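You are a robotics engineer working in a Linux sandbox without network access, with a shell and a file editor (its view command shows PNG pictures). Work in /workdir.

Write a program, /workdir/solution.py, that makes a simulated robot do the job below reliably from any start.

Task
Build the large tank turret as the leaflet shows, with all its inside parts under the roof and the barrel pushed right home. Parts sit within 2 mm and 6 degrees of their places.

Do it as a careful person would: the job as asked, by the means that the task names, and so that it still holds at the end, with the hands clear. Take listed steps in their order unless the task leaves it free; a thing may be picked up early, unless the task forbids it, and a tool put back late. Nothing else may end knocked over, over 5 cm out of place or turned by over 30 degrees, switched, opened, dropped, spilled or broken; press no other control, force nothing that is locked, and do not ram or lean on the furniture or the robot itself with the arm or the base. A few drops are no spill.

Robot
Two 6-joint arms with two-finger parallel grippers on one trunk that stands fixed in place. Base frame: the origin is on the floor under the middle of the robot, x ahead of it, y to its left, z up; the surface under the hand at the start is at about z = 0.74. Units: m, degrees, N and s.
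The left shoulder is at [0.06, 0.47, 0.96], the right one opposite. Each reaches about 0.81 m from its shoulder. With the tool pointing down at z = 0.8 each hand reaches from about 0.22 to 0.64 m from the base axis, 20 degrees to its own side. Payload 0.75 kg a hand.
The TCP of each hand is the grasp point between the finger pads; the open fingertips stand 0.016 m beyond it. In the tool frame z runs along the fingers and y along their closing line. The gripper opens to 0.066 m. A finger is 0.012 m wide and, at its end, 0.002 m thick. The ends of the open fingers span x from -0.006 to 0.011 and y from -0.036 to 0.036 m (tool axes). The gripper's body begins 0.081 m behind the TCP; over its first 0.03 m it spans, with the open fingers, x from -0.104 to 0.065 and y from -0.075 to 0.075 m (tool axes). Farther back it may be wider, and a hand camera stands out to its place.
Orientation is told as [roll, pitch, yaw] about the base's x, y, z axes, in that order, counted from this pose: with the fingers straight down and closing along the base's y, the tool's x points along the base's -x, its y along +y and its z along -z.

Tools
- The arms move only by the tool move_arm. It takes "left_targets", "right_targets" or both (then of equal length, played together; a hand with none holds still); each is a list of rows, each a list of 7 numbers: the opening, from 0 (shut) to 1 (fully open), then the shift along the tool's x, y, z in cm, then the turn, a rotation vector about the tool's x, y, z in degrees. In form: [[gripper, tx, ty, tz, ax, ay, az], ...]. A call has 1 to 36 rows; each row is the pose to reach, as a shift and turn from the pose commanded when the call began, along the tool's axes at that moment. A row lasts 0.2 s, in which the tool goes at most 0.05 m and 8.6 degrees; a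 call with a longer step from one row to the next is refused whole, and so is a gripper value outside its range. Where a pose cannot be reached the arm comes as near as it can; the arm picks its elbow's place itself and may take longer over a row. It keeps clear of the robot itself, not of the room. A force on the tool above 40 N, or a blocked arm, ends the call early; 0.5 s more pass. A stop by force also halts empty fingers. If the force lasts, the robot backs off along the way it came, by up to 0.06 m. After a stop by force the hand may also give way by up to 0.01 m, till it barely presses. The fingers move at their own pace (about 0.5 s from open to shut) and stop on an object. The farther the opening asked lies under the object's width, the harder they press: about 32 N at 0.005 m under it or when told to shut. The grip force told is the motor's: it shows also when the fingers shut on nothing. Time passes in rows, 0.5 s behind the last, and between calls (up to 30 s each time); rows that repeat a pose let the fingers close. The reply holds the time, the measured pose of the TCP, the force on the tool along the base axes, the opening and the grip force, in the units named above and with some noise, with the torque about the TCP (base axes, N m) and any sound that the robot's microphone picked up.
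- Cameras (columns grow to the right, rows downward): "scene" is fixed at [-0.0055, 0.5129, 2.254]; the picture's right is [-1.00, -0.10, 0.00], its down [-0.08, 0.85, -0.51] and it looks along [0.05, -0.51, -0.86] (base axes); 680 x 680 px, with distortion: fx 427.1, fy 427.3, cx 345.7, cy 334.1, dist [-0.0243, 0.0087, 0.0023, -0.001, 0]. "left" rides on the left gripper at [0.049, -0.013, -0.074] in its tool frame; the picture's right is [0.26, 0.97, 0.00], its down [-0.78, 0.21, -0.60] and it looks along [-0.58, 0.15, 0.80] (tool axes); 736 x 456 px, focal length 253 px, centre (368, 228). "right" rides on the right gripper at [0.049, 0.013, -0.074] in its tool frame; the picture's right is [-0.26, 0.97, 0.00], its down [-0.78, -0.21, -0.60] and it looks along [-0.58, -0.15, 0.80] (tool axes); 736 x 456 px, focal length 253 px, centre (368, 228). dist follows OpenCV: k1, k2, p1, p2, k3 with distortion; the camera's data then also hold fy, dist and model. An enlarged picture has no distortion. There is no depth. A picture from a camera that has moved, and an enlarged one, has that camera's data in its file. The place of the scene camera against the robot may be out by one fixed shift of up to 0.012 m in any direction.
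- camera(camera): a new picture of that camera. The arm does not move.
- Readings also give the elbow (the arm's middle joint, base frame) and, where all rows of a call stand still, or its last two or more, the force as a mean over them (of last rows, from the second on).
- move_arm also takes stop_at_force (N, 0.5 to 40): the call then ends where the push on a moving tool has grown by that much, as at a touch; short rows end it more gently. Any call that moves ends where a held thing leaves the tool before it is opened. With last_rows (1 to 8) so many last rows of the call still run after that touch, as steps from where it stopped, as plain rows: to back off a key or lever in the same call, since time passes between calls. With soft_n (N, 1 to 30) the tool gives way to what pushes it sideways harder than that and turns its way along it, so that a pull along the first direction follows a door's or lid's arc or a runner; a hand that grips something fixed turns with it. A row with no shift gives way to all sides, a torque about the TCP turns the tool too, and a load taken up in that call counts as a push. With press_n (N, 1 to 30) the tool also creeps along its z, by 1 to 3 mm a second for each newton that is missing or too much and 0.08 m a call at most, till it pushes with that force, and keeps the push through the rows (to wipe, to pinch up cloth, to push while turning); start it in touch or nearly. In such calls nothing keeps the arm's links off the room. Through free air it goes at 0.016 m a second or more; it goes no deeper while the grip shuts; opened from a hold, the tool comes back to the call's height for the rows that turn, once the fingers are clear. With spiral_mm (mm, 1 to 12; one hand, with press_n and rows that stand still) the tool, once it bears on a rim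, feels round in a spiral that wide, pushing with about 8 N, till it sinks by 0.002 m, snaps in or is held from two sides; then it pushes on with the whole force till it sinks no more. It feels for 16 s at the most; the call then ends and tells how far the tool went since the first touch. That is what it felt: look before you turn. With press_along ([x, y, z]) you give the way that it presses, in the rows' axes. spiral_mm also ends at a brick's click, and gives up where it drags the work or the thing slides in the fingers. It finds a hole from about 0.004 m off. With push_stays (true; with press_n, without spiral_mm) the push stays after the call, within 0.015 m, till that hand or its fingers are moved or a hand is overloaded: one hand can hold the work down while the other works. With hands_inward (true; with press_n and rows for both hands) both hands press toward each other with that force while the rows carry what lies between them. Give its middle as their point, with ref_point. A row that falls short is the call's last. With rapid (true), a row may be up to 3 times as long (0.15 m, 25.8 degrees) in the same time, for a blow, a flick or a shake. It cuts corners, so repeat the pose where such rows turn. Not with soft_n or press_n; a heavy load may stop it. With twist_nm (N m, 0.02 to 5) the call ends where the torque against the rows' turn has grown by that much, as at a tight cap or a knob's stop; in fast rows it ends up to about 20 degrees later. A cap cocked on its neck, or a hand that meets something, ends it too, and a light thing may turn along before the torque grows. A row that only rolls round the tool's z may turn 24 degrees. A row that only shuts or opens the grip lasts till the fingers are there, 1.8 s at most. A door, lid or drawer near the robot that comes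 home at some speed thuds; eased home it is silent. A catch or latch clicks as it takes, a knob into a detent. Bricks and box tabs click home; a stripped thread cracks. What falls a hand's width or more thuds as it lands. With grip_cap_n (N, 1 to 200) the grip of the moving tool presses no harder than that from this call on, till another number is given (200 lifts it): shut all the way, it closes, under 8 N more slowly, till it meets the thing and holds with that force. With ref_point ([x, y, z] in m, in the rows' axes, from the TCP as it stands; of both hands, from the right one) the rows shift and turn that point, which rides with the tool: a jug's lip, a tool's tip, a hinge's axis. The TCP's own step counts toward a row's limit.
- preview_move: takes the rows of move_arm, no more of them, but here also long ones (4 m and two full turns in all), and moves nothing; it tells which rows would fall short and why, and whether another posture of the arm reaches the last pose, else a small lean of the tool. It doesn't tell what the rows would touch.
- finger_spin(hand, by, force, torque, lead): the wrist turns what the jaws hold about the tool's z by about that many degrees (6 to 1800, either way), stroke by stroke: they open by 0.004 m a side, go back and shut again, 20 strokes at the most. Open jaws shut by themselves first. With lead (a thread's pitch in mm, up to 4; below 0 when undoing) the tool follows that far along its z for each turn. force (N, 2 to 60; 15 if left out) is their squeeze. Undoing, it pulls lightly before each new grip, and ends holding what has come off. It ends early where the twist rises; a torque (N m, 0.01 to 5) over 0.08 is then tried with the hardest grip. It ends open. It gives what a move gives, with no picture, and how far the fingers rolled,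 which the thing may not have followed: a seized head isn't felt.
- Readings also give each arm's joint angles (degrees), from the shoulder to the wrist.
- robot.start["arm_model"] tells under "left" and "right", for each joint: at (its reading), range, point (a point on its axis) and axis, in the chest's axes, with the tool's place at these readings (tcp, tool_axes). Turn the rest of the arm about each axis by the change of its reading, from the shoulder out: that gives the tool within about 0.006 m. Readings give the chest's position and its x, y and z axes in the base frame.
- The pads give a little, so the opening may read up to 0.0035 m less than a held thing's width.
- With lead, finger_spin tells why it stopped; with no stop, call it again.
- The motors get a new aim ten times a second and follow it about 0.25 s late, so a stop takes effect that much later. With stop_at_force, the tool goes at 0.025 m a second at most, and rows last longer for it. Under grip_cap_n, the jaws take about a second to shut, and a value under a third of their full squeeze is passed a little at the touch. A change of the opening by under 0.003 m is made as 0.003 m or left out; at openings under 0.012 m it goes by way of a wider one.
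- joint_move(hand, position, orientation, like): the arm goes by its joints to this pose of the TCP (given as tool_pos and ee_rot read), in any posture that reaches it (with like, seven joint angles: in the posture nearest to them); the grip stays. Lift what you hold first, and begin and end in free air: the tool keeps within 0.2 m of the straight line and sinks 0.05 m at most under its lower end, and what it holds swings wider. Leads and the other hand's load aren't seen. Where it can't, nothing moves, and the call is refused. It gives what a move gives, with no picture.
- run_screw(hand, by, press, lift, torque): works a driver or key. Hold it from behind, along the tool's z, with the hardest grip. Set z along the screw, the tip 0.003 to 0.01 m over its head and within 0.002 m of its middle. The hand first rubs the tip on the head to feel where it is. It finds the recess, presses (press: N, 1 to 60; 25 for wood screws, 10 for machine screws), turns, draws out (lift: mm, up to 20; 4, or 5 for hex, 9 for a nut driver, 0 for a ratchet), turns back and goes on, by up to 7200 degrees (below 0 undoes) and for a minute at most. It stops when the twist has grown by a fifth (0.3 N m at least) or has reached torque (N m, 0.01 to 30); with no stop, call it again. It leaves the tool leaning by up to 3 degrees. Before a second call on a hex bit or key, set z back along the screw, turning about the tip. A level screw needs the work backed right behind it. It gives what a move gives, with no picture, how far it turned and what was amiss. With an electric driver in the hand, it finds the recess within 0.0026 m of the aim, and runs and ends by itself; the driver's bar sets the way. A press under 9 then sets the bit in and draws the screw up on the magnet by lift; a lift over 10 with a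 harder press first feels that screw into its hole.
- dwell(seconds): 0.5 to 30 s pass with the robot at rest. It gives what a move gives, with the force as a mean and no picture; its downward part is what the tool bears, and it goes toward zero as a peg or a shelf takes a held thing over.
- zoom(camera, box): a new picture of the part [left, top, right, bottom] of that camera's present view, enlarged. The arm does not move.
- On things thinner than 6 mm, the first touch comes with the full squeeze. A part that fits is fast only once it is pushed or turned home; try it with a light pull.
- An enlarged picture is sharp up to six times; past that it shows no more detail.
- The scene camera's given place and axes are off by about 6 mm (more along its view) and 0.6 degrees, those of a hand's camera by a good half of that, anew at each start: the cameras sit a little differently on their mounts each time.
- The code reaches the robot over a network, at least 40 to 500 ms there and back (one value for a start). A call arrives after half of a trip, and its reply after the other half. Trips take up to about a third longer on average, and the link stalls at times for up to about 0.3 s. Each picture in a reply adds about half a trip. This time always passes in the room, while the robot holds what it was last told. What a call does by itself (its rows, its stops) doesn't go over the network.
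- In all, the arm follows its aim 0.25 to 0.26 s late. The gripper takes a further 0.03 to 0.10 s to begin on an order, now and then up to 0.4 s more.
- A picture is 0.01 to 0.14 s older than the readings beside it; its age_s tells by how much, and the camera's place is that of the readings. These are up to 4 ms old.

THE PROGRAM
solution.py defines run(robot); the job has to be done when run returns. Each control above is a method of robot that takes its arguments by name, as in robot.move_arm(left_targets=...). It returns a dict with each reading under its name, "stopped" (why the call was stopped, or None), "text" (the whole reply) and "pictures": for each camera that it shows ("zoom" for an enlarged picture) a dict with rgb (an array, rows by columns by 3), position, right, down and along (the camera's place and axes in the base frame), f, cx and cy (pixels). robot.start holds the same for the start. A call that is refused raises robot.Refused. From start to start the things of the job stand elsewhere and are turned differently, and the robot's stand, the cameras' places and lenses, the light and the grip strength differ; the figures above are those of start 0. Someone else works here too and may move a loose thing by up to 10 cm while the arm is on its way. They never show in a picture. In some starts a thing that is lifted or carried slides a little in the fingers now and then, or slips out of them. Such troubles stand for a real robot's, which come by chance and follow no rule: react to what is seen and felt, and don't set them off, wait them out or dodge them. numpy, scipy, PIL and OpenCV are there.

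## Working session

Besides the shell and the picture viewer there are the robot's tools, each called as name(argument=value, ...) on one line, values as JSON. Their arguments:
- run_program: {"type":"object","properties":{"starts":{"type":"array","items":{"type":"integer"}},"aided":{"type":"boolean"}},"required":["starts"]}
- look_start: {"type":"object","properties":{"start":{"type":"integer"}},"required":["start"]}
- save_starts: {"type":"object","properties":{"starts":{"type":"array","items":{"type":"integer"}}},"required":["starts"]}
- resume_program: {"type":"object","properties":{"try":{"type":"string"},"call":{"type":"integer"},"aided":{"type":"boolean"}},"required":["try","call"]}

Start 0 reads:
time_s: 0.0
left_tool_pos: [0.33, 0.1277, 1.0398]
left_ee_rot: [1.0, 0.8, -0.1]
left_wrist_force: [-0.1, 0.8, 0.8]
left_ft_torque: [0.06, 0.03, 0.0]
left_opening: 0.0661
left_grasp_force: 0.1
left_joint angles: [51.7, 16.2, 0.0, 72.3, 0.0, 92.8, 51.5]
left_elbow: [0.1471, 0.3601, 1.2322]
right_tool_pos: [0.3145, -0.1612, 1.08]
right_ee_rot: [-1.0, 0.7, 0.3]
right_wrist_force: [0.3, 0.2, -0.5]
right_ft_torque: [-0.02, 0.03, -0.03]
right_opening: 0.0661
right_grasp_force: 0.1
right_joint angles: [50.5, 9.1, 0.0, 74.6, 0.0, 97.6, 50.2]
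right_elbow: [0.1281, -0.3879, 1.247]
chest position: [0.0, -0.0001, 0.96]
chest axes: [[1.0, 0.0004, 0.0], [-0.0004, 1.0, 0.0], [0.0, 0.0, 1.0]]
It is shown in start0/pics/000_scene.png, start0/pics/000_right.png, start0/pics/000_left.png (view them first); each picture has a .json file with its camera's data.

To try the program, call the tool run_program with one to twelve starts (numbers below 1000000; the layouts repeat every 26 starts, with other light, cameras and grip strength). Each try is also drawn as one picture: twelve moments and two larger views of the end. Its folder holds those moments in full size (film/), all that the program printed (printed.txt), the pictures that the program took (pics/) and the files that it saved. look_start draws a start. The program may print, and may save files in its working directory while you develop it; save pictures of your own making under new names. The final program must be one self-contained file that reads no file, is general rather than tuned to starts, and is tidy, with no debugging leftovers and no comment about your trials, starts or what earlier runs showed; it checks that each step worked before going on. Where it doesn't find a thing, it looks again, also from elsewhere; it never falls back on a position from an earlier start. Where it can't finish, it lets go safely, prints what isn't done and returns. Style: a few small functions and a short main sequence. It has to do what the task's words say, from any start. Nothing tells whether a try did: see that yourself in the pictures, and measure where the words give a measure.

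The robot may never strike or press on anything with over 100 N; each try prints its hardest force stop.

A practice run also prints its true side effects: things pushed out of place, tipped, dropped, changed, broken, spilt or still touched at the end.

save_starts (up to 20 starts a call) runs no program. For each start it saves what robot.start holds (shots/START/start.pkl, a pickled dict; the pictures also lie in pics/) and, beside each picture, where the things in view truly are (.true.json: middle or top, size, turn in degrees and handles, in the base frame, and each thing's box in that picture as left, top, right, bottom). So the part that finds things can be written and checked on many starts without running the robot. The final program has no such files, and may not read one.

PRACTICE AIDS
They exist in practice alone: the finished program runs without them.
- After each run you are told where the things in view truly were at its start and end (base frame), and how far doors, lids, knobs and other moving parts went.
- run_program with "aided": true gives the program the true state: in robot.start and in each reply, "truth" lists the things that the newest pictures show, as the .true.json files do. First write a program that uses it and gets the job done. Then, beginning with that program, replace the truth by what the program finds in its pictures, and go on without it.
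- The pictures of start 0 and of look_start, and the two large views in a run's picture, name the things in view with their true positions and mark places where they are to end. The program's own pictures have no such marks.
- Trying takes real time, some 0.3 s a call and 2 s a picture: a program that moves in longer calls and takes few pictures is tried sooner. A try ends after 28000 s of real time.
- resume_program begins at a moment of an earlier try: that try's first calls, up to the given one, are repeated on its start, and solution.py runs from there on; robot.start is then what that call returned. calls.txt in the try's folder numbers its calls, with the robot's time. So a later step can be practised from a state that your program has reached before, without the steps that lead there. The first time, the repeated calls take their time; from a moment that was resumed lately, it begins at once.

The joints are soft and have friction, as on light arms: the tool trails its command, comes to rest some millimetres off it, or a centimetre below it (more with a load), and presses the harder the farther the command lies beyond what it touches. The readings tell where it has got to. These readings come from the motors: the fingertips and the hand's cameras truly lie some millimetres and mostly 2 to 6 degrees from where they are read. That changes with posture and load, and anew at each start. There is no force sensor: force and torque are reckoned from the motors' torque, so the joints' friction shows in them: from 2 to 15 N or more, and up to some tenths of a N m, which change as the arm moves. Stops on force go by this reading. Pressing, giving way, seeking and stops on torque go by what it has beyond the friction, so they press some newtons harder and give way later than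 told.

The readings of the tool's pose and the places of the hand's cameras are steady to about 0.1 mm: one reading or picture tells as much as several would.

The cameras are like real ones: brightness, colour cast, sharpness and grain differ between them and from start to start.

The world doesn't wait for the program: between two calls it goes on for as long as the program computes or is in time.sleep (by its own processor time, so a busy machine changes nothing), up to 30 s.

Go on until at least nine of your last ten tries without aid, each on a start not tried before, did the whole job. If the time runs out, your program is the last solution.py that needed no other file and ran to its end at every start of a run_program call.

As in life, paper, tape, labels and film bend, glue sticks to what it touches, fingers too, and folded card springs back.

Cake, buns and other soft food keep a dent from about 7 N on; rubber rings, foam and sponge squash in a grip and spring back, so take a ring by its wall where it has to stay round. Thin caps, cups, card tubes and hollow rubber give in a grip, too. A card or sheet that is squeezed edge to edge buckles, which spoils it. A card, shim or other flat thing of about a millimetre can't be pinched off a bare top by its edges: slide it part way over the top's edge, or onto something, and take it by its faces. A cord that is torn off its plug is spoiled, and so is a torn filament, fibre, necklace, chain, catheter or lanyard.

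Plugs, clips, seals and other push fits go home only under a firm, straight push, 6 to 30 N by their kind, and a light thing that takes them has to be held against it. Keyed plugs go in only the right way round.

```bash
cd /workdir; ls -laR . | head -50; nproc; free -g; python3 -c "import cv2, scipy, numpy; print(cv2.__version__, scipy.__version__, numpy.__version__)"; pip list 2>/dev/null
```

```text
.:
total 16
drwxr-xr-x  4 agent agent 4096 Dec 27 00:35 .
drwxr-xr-x 22 root  root  4096 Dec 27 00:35 ..
drwxr-xr-x  2 agent agent 4096 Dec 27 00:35 pics
drwxr-xr-x  3 agent agent 4096 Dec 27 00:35 start0

./pics:
total 8
drwxr-xr-x 2 agent agent 4096 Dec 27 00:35 .
drwxr-xr-x 4 agent agent 4096 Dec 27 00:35 ..

./start0:
total 12
drwxr-xr-x 3 agent agent 4096 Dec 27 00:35 .
drwxr-xr-x 4 agent agent 4096 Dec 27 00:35 ..
drwxr-xr-x 2 agent agent 4096 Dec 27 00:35 pics

./start0/pics:
total 1536
drwxr-xr-x 2 agent agent   4096 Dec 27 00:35 .
drwxr-xr-x 3 agent agent   4096 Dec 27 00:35 ..
-rw-r--r-- 1 agent agent    197 Jan  1  1970 000_left.json
-rw-r--r-- 1 agent agent 453103 Jan  1  1970 000_left.png
-rw-r--r-- 1 agent agent    201 Jan  1  1970 000_right.json
-rw-r--r-- 1 agent agent 449532 Jan  1  1970 000_right.png
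-rw-r--r-- 1 agent agent    277 Jan  1  1970 000_scene.json
-rw-r--r-- 1 agent agent 643122 Jan  1  1970 000_scene.png
2
               total        used        free      shared  buff/cache   available
Mem:               3           0           3           0           0           3
Swap:              0           0           0
4.12.0 1.16.1 2.3.5
```

View /workdir/start0/pics/000_scene.png

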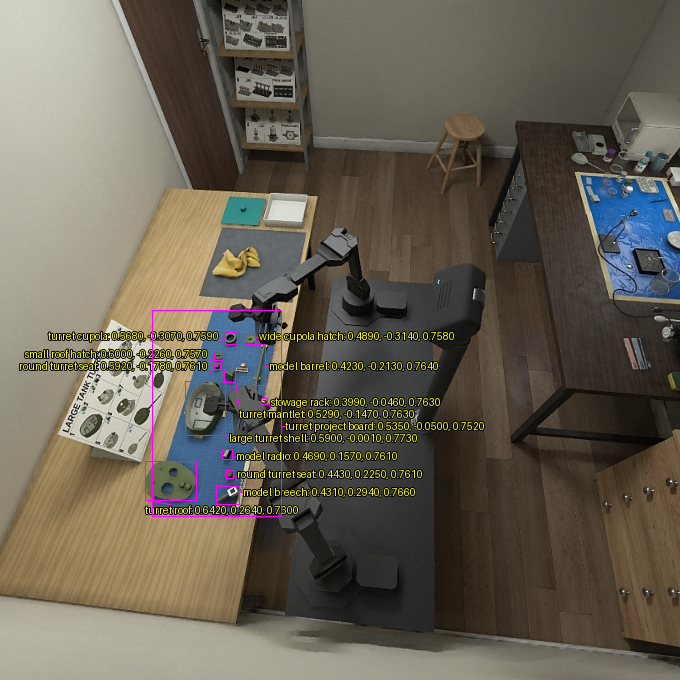

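View /workdir/start0/pics/000_right.png

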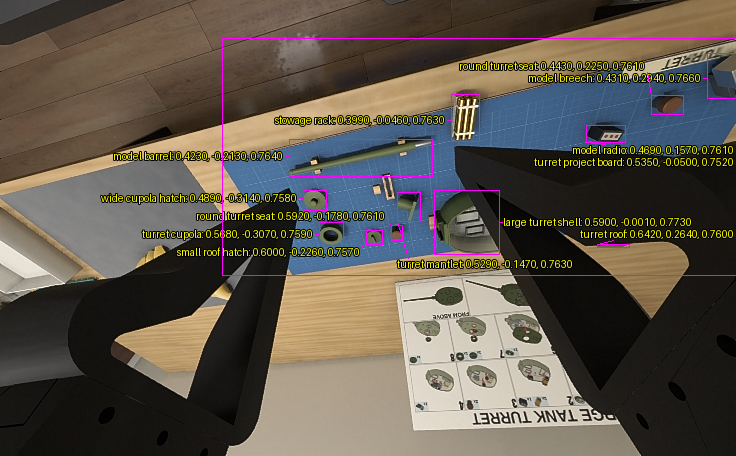

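View /workdir/start0/pics/000_left.png

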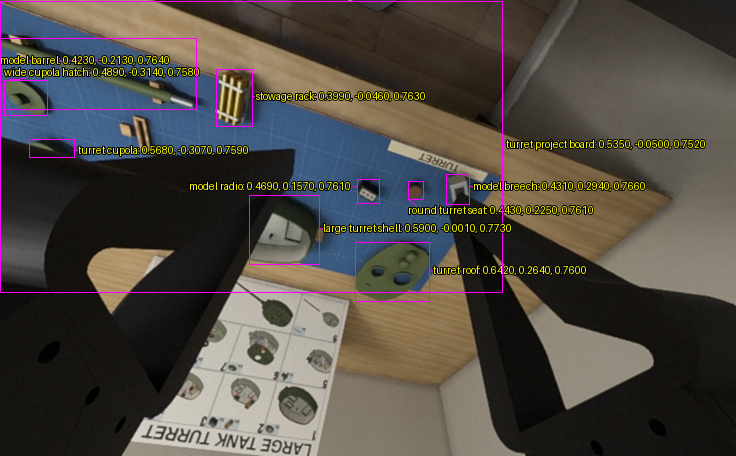

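save_starts(starts=[0,1,2,3,4,5,6,7,8,9,10,11,12])

```text
shots/0: start.pkl, pics/000_scene.true.json, pics/000_right.true.json, pics/000_left.true.json
shots/1: start.pkl, pics/000_scene.true.json, pics/000_right.true.json, pics/000_left.true.json
shots/2: start.pkl, pics/000_scene.true.json, pics/000_right.true.json, pics/000_left.true.json
shots/3: start.pkl, pics/000_scene.true.json, pics/000_right.true.json, pics/000_left.true.json
shots/4: start.pkl, pics/000_scene.true.json, pics/000_right.true.json, pics/000_left.true.json
shots/5: start.pkl, pics/000_scene.true.json, pics/000_right.true.json, pics/000_left.true.json
shots/6: start.pkl, pics/000_scene.true.json, pics/000_right.true.json, pics/000_left.true.json
shots/7: start.pkl, pics/000_scene.true.json, pics/000_right.true.json, pics/000_left.true.json
shots/8: start.pkl, pics/000_scene.true.json, pics/000_right.true.json, pics/000_left.true.json
shots/9: start.pkl, pics/000_scene.true.json, pics/000_right.true.json, pics/000_left.true.json
shots/10: start.pkl, pics/000_scene.true.json, pics/000_right.true.json, pics/000_left.true.json
shots/11: start.pkl, pics/000_scene.true.json, pics/000_right.true.json, pics/000_left.true.json
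shots/12: start.pkl, pics/000_scene.true.json, pics/000_right.true.json, pics/000_left.true.json
```

```bash
cd /workdir; cat start0/pics/*.json; ls -R shots | head -40; cat shots/0/pics/*scene*.true.json
```

```text
{"position": [0.2816, 0.1129, 1.1144], "right": [-0.2538, 0.967, 0.0207], "down": [0.7846, 0.1933, 0.5891], "along": [0.5657, 0.1658, -0.8078], "f": 253.0, "cx": 368.0, "cy": 228.0, "age_s": 0.029}{"position": [0.2665, -0.1465, 1.1545], "right": [0.2512, 0.9678, -0.0197], "down": [0.7844, -0.1916, 0.5899], "along": [0.5671, -0.1636, -0.8073], "f": 253.0, "cx": 368.0, "cy": 228.0, "age_s": 0.046}{"position": [-0.0055, 0.5129, 2.254], "right": [-0.9951, -0.0987, 0.0], "down": [-0.0846, 0.8531, -0.5148], "along": [0.0508, -0.5123, -0.8573], "f": 427.1, "cx": 345.7, "cy": 334.1, "fy": 427.3, "dist": [-0.0243, 0.0087, 0.0023, -0.001, 0], "model": "radial", "age_s": 0.028}shots:
0
1
10
11
12
2
3
4
5
6
7
8
9

shots/0:
pics
start.pkl

shots/0/pics:
000_left.json
000_left.png
000_left.true.json
000_right.json
000_right.png
000_right.true.json
000_scene.json
000_scene.png
000_scene.true.json

shots/1:
pics
start.pkl

shots/1/pics:
000_left.json
000_left.png
000_left.true.json
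000_right.json
000_right.png
{"time_s": 0.0, "things": [{"name": "model breech", "centre": [0.431, 0.294, 0.766], "size": [0.072, 0.024, 0.037], "yaw": 38.0, "tilt": 0, "foot_top_z": [0.748, 0.785], "box": [216, 486, 239, 504]}, {"name": "model radio", "centre": [0.469, 0.157, 0.761], "size": [0.03, 0.016, 0.027], "yaw": -105.0, "tilt": 0, "foot_top_z": [0.748, 0.775], "box": [222, 449, 232, 459]}, {"name": "stowage rack", "centre": [0.399, -0.046, 0.763], "size": [0.026, 0.056, 0.03], "yaw": 83.0, "tilt": 0, "foot_top_z": [0.748, 0.778], "box": [261, 398, 267, 404]}, {"name": "round turret seat", "centre": [0.592, -0.178, 0.761], "size": [0.022, 0.022, 0.026], "yaw": -22.0, "tilt": 0, "foot_top_z": [0.748, 0.774], "box": [214, 363, 220, 369]}, {"name": "round turret seat", "centre": [0.443, 0.225, 0.761], "size": [0.022, 0.022, 0.026], "yaw": -149.0, "tilt": 0, "foot_top_z": [0.748, 0.774], "box": [226, 470, 233, 478]}, {"name": "turret roof", "centre": [0.642, 0.264, 0.76], "size": [0.175, 0.123, 0.024], "yaw": -13.0, "tilt": 0, "foot_top_z": [0.748, 0.771], "box": [145, 461, 196, 500]}, {"name": "turret cupola", "centre": [0.568, -0.307, 0.759], "size": [0.046, 0.046, 0.022], "yaw": 61.0, "tilt": 0, "foot_top_z": [0.748, 0.77], "box": [225, 332, 237, 344]}, {"name": "wide cupola hatch", "centre": [0.489, -0.314, 0.758], "size": [0.042, 0.042, 0.021], "yaw": -170.0, "tilt": 0, "foot_top_z": [0.748, 0.769], "box": [245, 335, 255, 344]}, {"name": "small roof hatch", "centre": [0.6, -0.226, 0.757], "size": [0.034, 0.034, 0.019], "yaw": -170.0, "tilt": 0, "foot_top_z": [0.748, 0.767], "box": [214, 353, 223, 360]}, {"name": "turret mantlet", "centre": [0.529, -0.147, 0.763], "size": [0.032, 0.04, 0.038], "yaw": -112.0, "tilt": 16, "foot_top_z": [0.74, 0.786], "box": [224, 369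, 235, 382]}, {"name": "model barrel", "centre": [0.423, -0.213, 0.764], "size": [0.237, 0.013, 0.013], "yaw": -90.0, "tilt": 0, "foot_top_z": [0.758, 0.771], "box": [255, 344, 265, 385]}, {"name": "turret project board", "centre": [0.535, -0.05, 0.752], "size": [0.8, 0.3, 0.025], "yaw": -90.0, "tilt": 0, "foot_top_z": [0.74, 0.765], "box": [152, 310, 281, 516]}, {"name": "large turret shell", "centre": [0.59, -0.001, 0.773], "size": [0.196, 0.134, 0.05], "yaw": -90.0, "tilt": 0, "foot_top_z": [0.748, 0.798], "box": [185, 381, 225, 435]}]}
```

save_starts(starts=[13,14,15,16,17,18,19,20,21,22,23,24,25])

```text
shots/13: start.pkl, pics/000_scene.true.json, pics/000_right.true.json, pics/000_left.true.json
shots/14: start.pkl, pics/000_scene.true.json, pics/000_right.true.json, pics/000_left.true.json
shots/15: start.pkl, pics/000_scene.true.json, pics/000_right.true.json, pics/000_left.true.json
shots/16: start.pkl, pics/000_scene.true.json, pics/000_right.true.json, pics/000_left.true.json
shots/17: start.pkl, pics/000_scene.true.json, pics/000_right.true.json, pics/000_left.true.json
shots/18: start.pkl, pics/000_scene.true.json, pics/000_right.true.json, pics/000_left.true.json
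shots/19: start.pkl, pics/000_scene.true.json, pics/000_right.true.json, pics/000_left.true.json
shots/20: start.pkl, pics/000_scene.true.json, pics/000_right.true.json, pics/000_left.true.json
shots/21: start.pkl, pics/000_scene.true.json, pics/000_right.true.json, pics/000_left.true.json
shots/22: start.pkl, pics/000_scene.true.json, pics/000_right.true.json, pics/000_left.true.json
shots/23: start.pkl, pics/000_scene.true.json, pics/000_right.true.json, pics/000_left.true.json
shots/24: start.pkl, pics/000_scene.true.json, pics/000_right.true.json, pics/000_left.true.json
shots/25: start.pkl, pics/000_scene.true.json, pics/000_right.true.json, pics/000_left.true.json
```

```bash
cd /workdir; python3 -c "
import pickle, json
s=pickle.load(open('shots/0/start.pkl','rb'))
for k,v in s.items():
    if k!='pictures': print(k, ':', v)
for k,v in s['pictures'].items(): print(k, {a:b for a,b in v.items() if a!='rgb'})
for i in range(13):
    print('---',i)
    t={}
    for c in ['scene','left','right']:
        for th in json.load(open(f'shots/{i}/pics/000_{c}.true.json'))['things']:
            t[(th['name'],tuple(th['centre']))]=th
    for k in sorted(t): th=t[k]; print(th['name'],th['centre'],th['size'],th['yaw'],th['tilt'],th['foot_top_z'], {a:b for a,b in th.items() if a not in ['name','centre','size','yaw','tilt','foot_top_z','box']})
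"
```

```text
stopped : None
text : time_s: 0.0
left_tool_pos: [0.33, 0.1277, 1.0398]
left_ee_rot: [1.0, 0.8, -0.1]
left_wrist_force: [-0.1, 0.8, 0.8]
left_ft_torque: [0.06, 0.03, 0.0]
left_opening: 0.0661
left_grasp_force: 0.1
left_joint angles: [51.7, 16.2, 0.0, 72.3, 0.0, 92.8, 51.5]
left_elbow: [0.1471, 0.3601, 1.2322]
right_tool_pos: [0.3145, -0.1612, 1.08]
right_ee_rot: [-1.0, 0.7, 0.3]
right_wrist_force: [0.3, 0.2, -0.5]
right_ft_torque: [-0.02, 0.03, -0.03]
right_opening: 0.0661
right_grasp_force: 0.1
right_joint angles: [50.5, 9.1, 0.0, 74.6, 0.0, 97.6, 50.2]
right_elbow: [0.1281, -0.3879, 1.247]
chest position: [0.0, -0.0001, 0.96]
chest axes: [[1.0, 0.0004, 0.0], [-0.0004, 1.0, 0.0], [0.0, 0.0, 1.0]]
time_s : 0.0
left_tool_pos : [0.33, 0.1277, 1.0398]
left_ee_rot : [1.0, 0.8, -0.1]
left_wrist_force : [-0.1, 0.8, 0.8]
left_ft_torque : [0.06, 0.03, 0.0]
left_opening : 0.0661
left_grasp_force : 0.1
left_joint angles : [51.7, 16.2, 0.0, 72.3, 0.0, 92.8, 51.5]
left_elbow : [0.1471, 0.3601, 1.2322]
right_tool_pos : [0.3145, -0.1612, 1.08]
right_ee_rot : [-1.0, 0.7, 0.3]
right_wrist_force : [0.3, 0.2, -0.5]
right_ft_torque : [-0.02, 0.03, -0.03]
right_opening : 0.0661
right_grasp_force : 0.1
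right_joint angles : [50.5, 9.1, 0.0, 74.6, 0.0, 97.6, 50.2]
right_elbow : [0.1281, -0.3879, 1.247]
chest position : [0.0, -0.0001, 0.96]
chest axes : [[1.0, 0.0004, 0.0], [-0.0004, 1.0, 0.0], [0.0, 0.0, 1.0]]
arm_model : {'left': {'at': [51.73, 16.18, 0.0, 72.28, 0.03, 92.85, 51.53], 'range': [[-175.0, 175.0], [-104.0, 70.0], [0.0, 0.0], [2.0, 178.0], [-175.0, 175.0], [-105.0, 126.0], [-175.0, 175.0]], 'point': [[0.06, 0.47, -0.0481], [0.06, 0.47, 0.0], [0.06, 0.47, 0.0], [0.1472, 0.3595, 0.2715], [0.271, 0.2025, 0.2769], [0.3329, 0.124, 0.2796], [0.3314, 0.1259, 0.1748]], 'axis': [[0.0, 0.0, -1.0], [0.7851, 0.6193, 0.0], [0.0, 0.0, 0.0], [0.7851, 0.6193, 0.0], [-0.6191, 0.7848, -0.0268], [0.7851, 0.6193, -0.0005], [0.0146, -0.0176, 0.9997]], 'slides': [False, False, False, False, False, False, False], 'tcp': [0.3301, 0.1275, 0.0799], 'tool_axes': [[-0.9999, 0.0025, 0.0138], [0.0028, 0.9998, 0.0176], [-0.0138, 0.0176, -0.9998]]}, 'right': {'at': [50.49, 9.11, 0.0, 74.56, -0.03, 97.57, 50.2], 'range': [[-175.0, 175.0], [-104.0, 70.0], [0.0, 0.0], [2.0, 178.0], [-175.0, 175.0], [-105.0, 126.0], [-175.0, 175.0]], 'point': [[0.06, -0.47, -0.048], [0.06, -0.47, 0.0], [0.06, -0.47, 0.0], [0.1276, -0.388, 0.2868], [0.2541, -0.2346, 0.3089], [0.3173, -0.158, 0.3199], [0.3159, -0.1597, 0.2152]], 'axis': [[0.0, 0.0, 1.0], [-0.7715, 0.6362, 0.0], [0.0, 0.0, 0.0], [-0.7715, 0.6362, 0.0], [0.6323, 0.7668, 0.1103], [-0.7715, 0.6362, -0.0005], [-0.0133, -0.017, -0.9998]], 'slides': [False, False, False, False, False, False, False], 'tcp': [0.3147, -0.1613, 0.1202], 'tool_axes': [[-0.9999, -0.0042, 0.0126], [-0.0044, 0.9998, -0.0169], [-0.0126, -0.017, -0.9998]]}}
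scene {'position': array([-0.0055,  0.5129,  2.254 ]), 'right': array([-0.9951, -0.0987,  0.    ]), 'down': array([-0.0846,  0.8531, -0.5148]), 'along': array([ 0.0508, -0.5123, -0.8573]), 'f': 427.1, 'cx': 345.7, 'cy': 334.1, 'fy': 427.3, 'dist': array([-0.0243,  0.0087,  0.0023, -0.001 ,  0.    ]), 'model': 'radial', 'age_s': 0.028}
right {'position': array([ 0.2665, -0.1465,  1.1545]), 'right': array([ 0.2512,  0.9678, -0.0197]), 'down': array([ 0.7844, -0.1916,  0.5899]), 'along': array([ 0.5671, -0.1636, -0.8073]), 'f': 253.0, 'cx': 368.0, 'cy': 228.0, 'age_s': 0.046}
left {'position': array([0.2816, 0.1129, 1.1144]), 'right': array([-0.2538,  0.967 ,  0.0207]), 'down': array([0.7846, 0.1933, 0.5891]), 'along': array([ 0.5657,  0.1658, -0.8078]), 'f': 253.0, 'cx': 368.0, 'cy': 228.0, 'age_s': 0.029}
--- 0
large turret shell [0.59, -0.001, 0.773] [0.196, 0.134, 0.05] -90.0 0 [0.748, 0.798] {}
model barrel [0.423, -0.213, 0.764] [0.237, 0.013, 0.013] -90.0 0 [0.758, 0.771] {}
model breech [0.431, 0.294, 0.766] [0.072, 0.024, 0.037] 38.0 0 [0.748, 0.785] {}
model radio [0.469, 0.157, 0.761] [0.03, 0.016, 0.027] -105.0 0 [0.748, 0.775] {}
round turret seat [0.443, 0.225, 0.761] [0.022, 0.022, 0.026] -149.0 0 [0.748, 0.774] {}
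round turret seat [0.592, -0.178, 0.761] [0.022, 0.022, 0.026] -22.0 0 [0.748, 0.774] {}
small roof hatch [0.6, -0.226, 0.757] [0.034, 0.034, 0.019] -170.0 0 [0.748, 0.767] {}
stowage rack [0.399, -0.046, 0.763] [0.026, 0.056, 0.03] 83.0 0 [0.748, 0.778] {}
turret cupola [0.568, -0.307, 0.759] [0.046, 0.046, 0.022] 61.0 0 [0.748, 0.77] {}
turret mantlet [0.529, -0.147, 0.763] [0.032, 0.04, 0.038] -112.0 16 [0.74, 0.786] {}
turret project board [0.535, -0.05, 0.752] [0.8, 0.3, 0.025] -90.0 0 [0.74, 0.765] {}
turret roof [0.642, 0.264, 0.76] [0.175, 0.123, 0.024] -13.0 0 [0.748, 0.771] {}
wide cupola hatch [0.489, -0.314, 0.758] [0.042, 0.042, 0.021] -170.0 0 [0.748, 0.769] {}
--- 1Traceback (most recent call last):
  File "<string>", line 13, in <module>
    for k in sorted(t): th=t[k]; print(th['name'],th['centre'],th['size'],th['yaw'],th['tilt'],th['foot_top_z'], {a:b for a,b in th.items() if a not in ['name','centre','size','yaw','tilt','foot_top_z','box']})
                                                               ~~^^^^^^^^
KeyError: 'size'
```

```bash
cd /workdir; python3 -c "
import pickle, json
for i in range(26):
    print('---',i)
    t={}
    for c in ['scene','left','right']:
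        for th in json.load(open(f'shots/{i}/pics/000_{c}.true.json'))['things']:
            t[(th['name'],tuple(th.get('centre',[])))]=th
    for k in sorted(t):
        th=t[k]
        if i<4 or 'shell' in k[0] or 'board' in k[0] or 'barrel' in k[0] or 'size' not in th: print(' '.join(str(b) for a,b in th.items() if a!='box'))
    print(len(t))
"
```

```text
--- 0
large turret shell [0.59, -0.001, 0.773] [0.196, 0.134, 0.05] -90.0 0 [0.748, 0.798]
model barrel [0.423, -0.213, 0.764] [0.237, 0.013, 0.013] -90.0 0 [0.758, 0.771]
model breech [0.431, 0.294, 0.766] [0.072, 0.024, 0.037] 38.0 0 [0.748, 0.785]
model radio [0.469, 0.157, 0.761] [0.03, 0.016, 0.027] -105.0 0 [0.748, 0.775]
round turret seat [0.443, 0.225, 0.761] [0.022, 0.022, 0.026] -149.0 0 [0.748, 0.774]
round turret seat [0.592, -0.178, 0.761] [0.022, 0.022, 0.026] -22.0 0 [0.748, 0.774]
small roof hatch [0.6, -0.226, 0.757] [0.034, 0.034, 0.019] -170.0 0 [0.748, 0.767]
stowage rack [0.399, -0.046, 0.763] [0.026, 0.056, 0.03] 83.0 0 [0.748, 0.778]
turret cupola [0.568, -0.307, 0.759] [0.046, 0.046, 0.022] 61.0 0 [0.748, 0.77]
turret mantlet [0.529, -0.147, 0.763] [0.032, 0.04, 0.038] -112.0 16 [0.74, 0.786]
turret project board [0.535, -0.05, 0.752] [0.8, 0.3, 0.025] -90.0 0 [0.74, 0.765]
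turret roof [0.642, 0.264, 0.76] [0.175, 0.123, 0.024] -13.0 0 [0.748, 0.771]
wide cupola hatch [0.489, -0.314, 0.758] [0.042, 0.042, 0.021] -170.0 0 [0.748, 0.769]
13
--- 1
duster [0.531, -0.662, 0.756] [[0.433, -0.654, 0.743], [0.464, -0.735, 0.76], [0.622, -0.722, 0.743], [0.633, -0.588, 0.742]] 0.801 [[0.473, -0.726, 0.741], [0.433, -0.654, 0.743], [0.617, -0.644, 0.741], [0.597, -0.731, 0.741]] 0.27
large turret shell [0.49, 0.049, 0.773] [0.196, 0.134, 0.05] -90.0 0 [0.748, 0.798]
model barrel [0.323, -0.163, 0.764] [0.237, 0.013, 0.013] -90.0 0 [0.758, 0.771]
model breech [0.287, 0.314, 0.766] [0.072, 0.024, 0.037] 128.0 0 [0.748, 0.785]
model radio [0.372, 0.21, 0.761] [0.03, 0.016, 0.027] 46.0 0 [0.748, 0.775]
round turret seat [0.378, 0.394, 0.761] [0.022, 0.022, 0.026] 68.0 0 [0.748, 0.774]
round turret seat [0.515, -0.096, 0.761] [0.022, 0.022, 0.026] 160.0 0 [0.748, 0.774]
small roof hatch [0.275, -0.351, 0.754] [0.034, 0.034, 0.019] 9.0 27 [0.737, 0.771]
stowage rack [0.299, 0.017, 0.763] [0.026, 0.056, 0.03] 178.0 0 [0.748, 0.778]
turret cupola [0.457, -0.25, 0.759] [0.046, 0.046, 0.022] 149.0 0 [0.748, 0.77]
turret leaflet [0.704, -0.019, 0.873] [0.42, 0.193, 0.265] -89.0 0 [0.74, 1.005]
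turret mantlet [0.261, -0.238, 0.755] [0.032, 0.04, 0.038] 169.0 16 [0.732, 0.778]
turret project board [0.435, 0.0, 0.752] [0.8, 0.3, 0.025] -90.0 0 [0.74, 0.765]
turret roof [0.522, 0.336, 0.76] [0.175, 0.123, 0.024] -17.0 0 [0.748, 0.771]
wide cupola hatch [0.427, -0.394, 0.758] [0.042, 0.042, 0.021] 14.0 0 [0.748, 0.769]
15
--- 2
large turret shell [0.54, 0.099, 0.773] [0.196, 0.134, 0.05] -90.0 0 [0.748, 0.798]
model barrel [0.339, -0.164, 0.754] [0.237, 0.013, 0.013] 107.0 1 [0.746, 0.761]
model breech [0.314, 0.316, 0.762] [0.072, 0.024, 0.037] 142.0 13 [0.736, 0.788]
model radio [0.436, 0.376, 0.761] [0.03, 0.016, 0.027] -91.0 0 [0.748, 0.775]
round turret seat [0.386, 0.044, 0.761] [0.022, 0.022, 0.026] -127.0 0 [0.748, 0.774]
round turret seat [0.504, -0.14, 0.761] [0.022, 0.022, 0.026] 89.0 0 [0.748, 0.774]
small roof hatch [0.382, -0.357, 0.755] [0.034, 0.034, 0.019] 101.0 35 [0.736, 0.773]
stowage rack [0.499, 0.256, 0.763] [0.026, 0.056, 0.03] 156.0 0 [0.748, 0.778]
turret cupola [0.53, -0.233, 0.759] [0.046, 0.046, 0.022] 73.0 0 [0.748, 0.77]
turret mantlet [0.556, -0.142, 0.763] [0.032, 0.04, 0.038] -130.0 16 [0.74, 0.786]
turret project board [0.485, 0.05, 0.752] [0.8, 0.3, 0.025] -90.0 0 [0.74, 0.765]
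turret roof [0.562, 0.389, 0.76] [0.175, 0.123, 0.024] 17.0 0 [0.748, 0.771]
wide cupola hatch [0.46, -0.294, 0.758] [0.042, 0.042, 0.021] 165.0 0 [0.748, 0.769]
13
--- 3
large turret shell [0.54, 0.049, 0.773] [0.196, 0.134, 0.05] -90.0 0 [0.748, 0.798]
model barrel [0.349, -0.062, 0.754] [0.237, 0.013, 0.013] 72.0 1 [0.746, 0.761]
model breech [0.441, 0.353, 0.766] [0.072, 0.024, 0.037] -99.0 0 [0.748, 0.785]
model radio [0.631, 0.194, 0.761] [0.03, 0.016, 0.027] 58.0 0 [0.748, 0.775]
round turret seat [0.435, 0.047, 0.761] [0.022, 0.022, 0.026] -13.0 0 [0.748, 0.774]
round turret seat [0.441, 0.091, 0.761] [0.022, 0.022, 0.026] -50.0 0 [0.748, 0.774]
small roof hatch [0.536, -0.172, 0.757] [0.034, 0.034, 0.019] -116.0 0 [0.748, 0.767]
stowage rack [0.327, 0.108, 0.761] [0.026, 0.056, 0.03] -73.0 13 [0.74, 0.783]
turret cupola [0.517, -0.288, 0.759] [0.046, 0.046, 0.022] 120.0 0 [0.748, 0.77]
turret mantlet [0.577, -0.111, 0.763] [0.032, 0.04, 0.038] 11.0 16 [0.74, 0.786]
turret project board [0.485, 0.0, 0.752] [0.8, 0.3, 0.025] -90.0 0 [0.74, 0.765]
turret roof [0.566, 0.35, 0.76] [0.175, 0.123, 0.024] -116.0 0 [0.748, 0.771]
wide cupola hatch [0.512, -0.358, 0.758] [0.042, 0.042, 0.021] 96.0 0 [0.748, 0.769]
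13
--- 4
large turret shell [0.49, -0.001, 0.773] [0.196, 0.134, 0.05] -90.0 0 [0.748, 0.798]
model barrel [0.323, -0.213, 0.764] [0.237, 0.013, 0.013] -90.0 0 [0.758, 0.771]
turret project board [0.435, -0.05, 0.752] [0.8, 0.3, 0.025] -90.0 0 [0.74, 0.765]
13
--- 5
large turret shell [0.54, 0.099, 0.773] [0.196, 0.134, 0.05] -90.0 0 [0.748, 0.798]
model barrel [0.403, -0.143, 0.754] [0.237, 0.013, 0.013] -171.0 1 [0.746, 0.761]
turret project board [0.485, 0.05, 0.752] [0.8, 0.3, 0.025] -90.0 0 [0.74, 0.765]
13
--- 6
large turret shell [0.59, 0.099, 0.773] [0.196, 0.134, 0.05] -90.0 0 [0.748, 0.798]
model barrel [0.423, -0.113, 0.764] [0.237, 0.013, 0.013] -90.0 0 [0.758, 0.771]
turret project board [0.535, 0.05, 0.752] [0.8, 0.3, 0.025] -90.0 0 [0.74, 0.765]
12
--- 7
large turret shell [0.54, 0.049, 0.773] [0.196, 0.134, 0.05] -90.0 0 [0.748, 0.798]
model barrel [0.373, -0.163, 0.764] [0.237, 0.013, 0.013] -90.0 0 [0.758, 0.771]
turret project board [0.485, 0.0, 0.752] [0.8, 0.3, 0.025] -90.0 0 [0.74, 0.765]
13
--- 8
large turret shell [0.54, 0.049, 0.773] [0.196, 0.134, 0.05] -90.0 0 [0.748, 0.798]
model barrel [0.342, -0.089, 0.754] [0.237, 0.013, 0.013] 90.0 1 [0.746, 0.761]
turret project board [0.485, 0.0, 0.752] [0.8, 0.3, 0.025] -90.0 0 [0.74, 0.765]
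13
--- 9
large turret shell [0.54, 0.049, 0.773] [0.196, 0.134, 0.05] -90.0 0 [0.748, 0.798]
model barrel [0.373, -0.163, 0.764] [0.237, 0.013, 0.013] -90.0 0 [0.758, 0.771]
turret project board [0.485, 0.0, 0.752] [0.8, 0.3, 0.025] -90.0 0 [0.74, 0.765]
13
--- 10
large turret shell [0.49, 0.099, 0.773] [0.196, 0.134, 0.05] -90.0 0 [0.748, 0.798]
model barrel [0.323, -0.113, 0.764] [0.237, 0.013, 0.013] -90.0 0 [0.758, 0.771]
turret project board [0.435, 0.05, 0.752] [0.8, 0.3, 0.025] -90.0 0 [0.74, 0.765]
14
--- 11
large turret shell [0.59, 0.199, 0.773] [0.196, 0.134, 0.05] -90.0 0 [0.748, 0.798]
model barrel [0.423, -0.013, 0.764] [0.237, 0.013, 0.013] -90.0 0 [0.758, 0.771]
turret project board [0.535, 0.15, 0.752] [0.8, 0.3, 0.025] -90.0 0 [0.74, 0.765]
12
--- 12
large turret shell [0.59, 0.049, 0.773] [0.196, 0.134, 0.05] -90.0 0 [0.748, 0.798]
model barrel [0.423, -0.163, 0.764] [0.237, 0.013, 0.013] -90.0 0 [0.758, 0.771]
turret project board [0.535, 0.0, 0.752] [0.8, 0.3, 0.025] -90.0 0 [0.74, 0.765]
13
--- 13
large turret shell [0.49, -0.001, 0.773] [0.196, 0.134, 0.05] -90.0 0 [0.748, 0.798]
model barrel [0.323, -0.213, 0.764] [0.237, 0.013, 0.013] -90.0 0 [0.758, 0.771]
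turret project board [0.435, -0.05, 0.752] [0.8, 0.3, 0.025] -90.0 0 [0.74, 0.765]
14
--- 14
large turret shell [0.54, 0.049, 0.773] [0.196, 0.134, 0.05] -90.0 0 [0.748, 0.798]
model barrel [0.351, -0.108, 0.754] [0.237, 0.013, 0.013] -65.0 1 [0.746, 0.761]
turret project board [0.485, 0.0, 0.752] [0.8, 0.3, 0.025] -90.0 0 [0.74, 0.765]
13
--- 15
large turret shell [0.59, -0.001, 0.773] [0.196, 0.134, 0.05] -90.0 0 [0.748, 0.798]
model barrel [0.423, -0.213, 0.764] [0.237, 0.013, 0.013] -90.0 0 [0.758, 0.771]
turret project board [0.535, -0.05, 0.752] [0.8, 0.3, 0.025] -90.0 0 [0.74, 0.765]
13
--- 16
large turret shell [0.59, -0.001, 0.773] [0.196, 0.134, 0.05] -90.0 0 [0.748, 0.798]
model barrel [0.389, -0.095, 0.754] [0.237, 0.013, 0.013] -100.0 1 [0.746, 0.761]
turret project board [0.535, -0.05, 0.752] [0.8, 0.3, 0.025] -90.0 0 [0.74, 0.765]
13
--- 17
large turret shell [0.54, 0.049, 0.773] [0.196, 0.134, 0.05] -90.0 0 [0.748, 0.798]
model barrel [0.373, -0.163, 0.764] [0.237, 0.013, 0.013] -90.0 0 [0.758, 0.771]
turret project board [0.485, 0.0, 0.752] [0.8, 0.3, 0.025] -90.0 0 [0.74, 0.765]
13
--- 18
large turret shell [0.54, 0.049, 0.773] [0.196, 0.134, 0.05] -90.0 0 [0.748, 0.798]
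model barrel [0.39, -0.186, 0.754] [0.237, 0.013, 0.013] -38.0 1 [0.746, 0.761]
turret project board [0.485, 0.0, 0.752] [0.8, 0.3, 0.025] -90.0 0 [0.74, 0.765]
12
--- 19
large turret shell [0.59, 0.149, 0.773] [0.196, 0.134, 0.05] -90.0 0 [0.748, 0.798]
model barrel [0.347, -0.021, 0.746] [0.237, 0.013, 0.013] -103.0 179 [0.738, 0.754]
turret project board [0.535, 0.1, 0.752] [0.8, 0.3, 0.025] -90.0 0 [0.74, 0.765]
13
--- 20
large turret shell [0.54, -0.001, 0.773] [0.196, 0.134, 0.05] -90.0 0 [0.748, 0.798]
model barrel [0.373, -0.213, 0.764] [0.237, 0.013, 0.013] -90.0 0 [0.758, 0.771]
turret project board [0.485, -0.05, 0.752] [0.8, 0.3, 0.025] -90.0 0 [0.74, 0.765]
13
--- 21
large turret shell [0.49, 0.049, 0.773] [0.196, 0.134, 0.05] -90.0 0 [0.748, 0.798]
model barrel [0.323, -0.163, 0.764] [0.237, 0.013, 0.013] -90.0 0 [0.758, 0.771]
turret project board [0.435, 0.0, 0.752] [0.8, 0.3, 0.025] -90.0 0 [0.74, 0.765]
13
--- 22
large turret shell [0.54, -0.001, 0.773] [0.196, 0.134, 0.05] -90.0 0 [0.748, 0.798]
model barrel [0.396, -0.161, 0.754] [0.237, 0.013, 0.013] -92.0 1 [0.746, 0.761]
turret project board [0.485, -0.05, 0.752] [0.8, 0.3, 0.025] -90.0 0 [0.74, 0.765]
13
--- 23
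large turret shell [0.54, -0.001, 0.773] [0.196, 0.134, 0.05] -90.0 0 [0.748, 0.798]
model barrel [0.373, -0.213, 0.764] [0.237, 0.013, 0.013] -90.0 0 [0.758, 0.771]
turret project board [0.485, -0.05, 0.752] [0.8, 0.3, 0.025] -90.0 0 [0.74, 0.765]
13
--- 24
large turret shell [0.54, 0.049, 0.773] [0.196, 0.134, 0.05] -90.0 0 [0.748, 0.798]
model barrel [0.373, -0.163, 0.764] [0.237, 0.013, 0.013] -90.0 0 [0.758, 0.771]
turret project board [0.485, 0.0, 0.752] [0.8, 0.3, 0.025] -90.0 0 [0.74, 0.765]
13
--- 25
large turret shell [0.49, 0.099, 0.773] [0.196, 0.134, 0.05] -90.0 0 [0.748, 0.798]
model barrel [0.323, -0.113, 0.764] [0.237, 0.013, 0.013] -90.0 0 [0.758, 0.771]
turret project board [0.435, 0.05, 0.752] [0.8, 0.3, 0.025] -90.0 0 [0.74, 0.765]
14
```

```bash
cd /workdir; cat > solution.py <<'EOF'
import numpy as np
from PIL import Image
def run(robot):
    def z(cam, box, name):
        r = robot.zoom(camera=cam, box=box)
        p = r['pictures']['zoom']
        print(name, p['rgb'].shape, {k:v for k,v in p.items() if k!='rgb'})
        print(r['text'])
        Image.fromarray(p['rgb']).save(name+'.png')
    z('scene',[50,320,190,470],'leaf')
    z('scene',[130,300,300,530],'board')
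    z('scene',[165,365,255,455],'shell')
    z('right',[390,270,630,440],'rleaf')
    z('left',[130,260,360,456],'lleaf')
    r = robot.camera(camera='left')
    print(r.keys(), r['text'])
    r = robot.move_arm(left_targets=[[1,0,0,0,0,0,0]])
    print(r.keys(), r['text'], r['pictures'].keys())
EOF
```

```text
(no output)
```

run_program(starts=[0], aided=true)

```text
start 0: the program ran to its end; ended at 2 s after 7 calls; force stops 0; side effects: none; picture: runs/003_start0/film.png
truly, at the start (base frame, m): model breech middle [0.431, 0.294, 0.766], turned 38.0 degrees; model radio middle [0.469, 0.157, 0.761], turned -105.0 degrees; stowage rack middle [0.399, -0.046, 0.763], turned 83.0 degrees; round turret seat middle [0.592, -0.178, 0.761], turned -22.0 degrees; round turret seat middle [0.443, 0.225, 0.761], turned -149.0 degrees; turret roof middle [0.642, 0.264, 0.76], turned -13.0 degrees; turret cupola middle [0.568, -0.307, 0.759], turned 61.0 degrees; wide cupola hatch middle [0.489, -0.314, 0.758], turned -170.0 degrees; small roof hatch middle [0.6, -0.226, 0.757], turned -170.0 degrees; turret mantlet middle [0.529, -0.147, 0.763], turned -112.0 degrees; model barrel middle [0.423, -0.213, 0.764], turned -90.0 degrees; turret project board middle [0.535, -0.05, 0.752], turned -90.0 degrees; large turret shell middle [0.59, -0.001, 0.773], turned -90.0 degrees
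truly, at the end (base frame, m): model breech middle [0.431, 0.294, 0.766], turned 38.0 degrees; model radio middle [0.469, 0.157, 0.761], turned -105.0 degrees; stowage rack middle [0.399, -0.046, 0.763], turned 83.0 degrees; round turret seat middle [0.592, -0.178, 0.761], turned -22.0 degrees; round turret seat middle [0.443, 0.225, 0.761], turned -149.0 degrees; turret roof middle [0.642, 0.264, 0.76], turned -13.0 degrees; turret cupola middle [0.568, -0.307, 0.759], turned 61.0 degrees; wide cupola hatch middle [0.489, -0.314, 0.758], turned -170.0 degrees; small roof hatch middle [0.6, -0.226, 0.757], turned -170.0 degrees; turret mantlet middle [0.529, -0.147, 0.763], turned -112.0 degrees; model barrel middle [0.423, -0.213, 0.764], turned -90.0 degrees; turret project board middle [0.535, -0.05, 0.752], turned -90.0 degrees; large turret shell middle [0.59, -0.001, 0.773], turned -90.0 degrees
0.9951, -0.0987,  0.    ]), 'down': array([-0.0846,  0.8531, -0.5148]), 'along': array([ 0.0508, -0.5123, -0.8573]), 'f': 1256.7, 'cx': 726.2, 'cy': 101.5, 'age_s': 0.027}
2.94 times; it has an f, cx and cy of its own
shell (680, 680, 3) {'position': array([-0.0055,  0.5129,  2.254 ]), 'right': array([-0.9951, -0.0987,  0.    ]), 'down': array([-0.0846,  0.8531, -0.5148]), 'along': array([ 0.0508, -0.5123, -0.8573]), 'f': 3208.6, 'cx': 1361.2, 'cy': -230.2, 'age_s': 0.046}
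7.51 times; it has an f, cx and cy of its own
rleaf (456, 736, 3) {'position': array([ 0.2665, -0.1465,  1.1545]), 'right': array([ 0.2516,  0.9677, -0.0184]), 'down': array([ 0.7838, -0.1926,  0.5904]), 'along': array([ 0.5678, -0.1629, -0.8069]), 'f': 678.5, 'cx': -12.9, 'cy': -112.7, 'age_s': 0.036}
2.68 times; it has an f, cx and cy of its own
lleaf (456, 736, 3) {'position': array([0.2813, 0.1131, 1.1146]), 'right': array([-0.2534,  0.967 ,  0.024 ]), 'down': array([0.7864, 0.1914, 0.5873]), 'along': array([ 0.5633,  0.1678, -0.809 ]), 'f': 588.5, 'cx': 654.2, 'cy': -74.4, 'age_s': 0.022}
2.33 times; it has an f, cx and cy of its own
dict_keys(['stopped', 'text', 'taken', 'truth', 'pictures']) taken
dict_keys(['stopped', 'text', 'time_s', 'left_tool_pos', 'left_ee_rot', 'left_wrist_force', 'left_mean force', 'left_ft_torque', 'left_opening', 'left_grasp_force', 'left_joint angles', 'left_elbow', 'right_tool_pos', 'right_ee_rot', 'right_wrist_force', 'right_mean force', 'right_ft_torque', 'right_opening', 'right_grasp_force', 'right_joint angles', 'right_elbow', "left joints allow a turn about the tool's z of", 'chest position', 'chest axes', 'truth', 'pictures']) time_s: 2.4
left_tool_pos: [0.3295, 0.128, 1.0399]
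left_ee_rot: [1.1, 0.9, -0.1]
left_wrist_force: [-3.2, 4.1, -2.8]
left_mean force: [-3.39, 3.74, -2.2]
left_ft_torque: [-0.02, -0.06, 0.01]
left_opening: 0.0661
left_grasp_force: 0.1
left_joint angles: [51.7, 16.2, 0.0, 72.2, 0.1, 93.1, 51.5]
left_elbow: [0.1469, 0.3588, 1.2311]
right_tool_pos: [0.3146, -0.1611, 1.0799]
right_ee_rot: [-0.9, 0.7, 0.2]
right_wrist_force: [2.6, 2.4, 1.2]
right_mean force: [1.05, 1.77, 1.73]
right_ft_torque: [-0.08, 0.06, 0.02]
right_opening: 0.0661
right_grasp_force: 0.1
right_joint angles: [50.5, 9.1, 0.0, 74.6, 0.0, 97.5, 50.2]
right_elbow: [0.1281, -0.3879, 1.247]
left joints allow a turn about the tool's z of: [220.0, -120.0]
chest position: [0.0, -0.0001, 0.96]
chest axes: [[1.0, 0.0, 0.0], [0.0, 1.0, 0.0], [0.0, 0.0, 1.0]] dict_keys([])
```

```bash
cd /workdir; ls -R runs/003_start0; cat runs/003_start0/calls.txt
```

```text
runs/003_start0:
board.png
calls.txt
film
film.png
leaf.png
lleaf.png
pics
printed.txt
rleaf.png
shell.png
solution.py

runs/003_start0/film:
00_0s.png
01_0s.png
02_0s.png
03_0s.png
04_0s.png
05_0s.png
06_2s.png
07_2s.png
08_2s.png
09_2s.png
10_2s.png
11_2s.png

runs/003_start0/pics:
000_left.json
000_left.png
000_right.json
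000_right.png
000_scene.json
000_scene.png
001_zoom.json
001_zoom.png
002_zoom.json
002_zoom.png
003_zoom.json
003_zoom.png
004_zoom.json
004_zoom.png
005_zoom.json
005_zoom.png
006_left.json
006_left.png
1 0.1 s zoom
2 0.4 s zoom
3 0.7 s zoom
4 1.1 s zoom
5 1.3 s zoom
6 1.6 s camera
7 2.4 s move_arm
```

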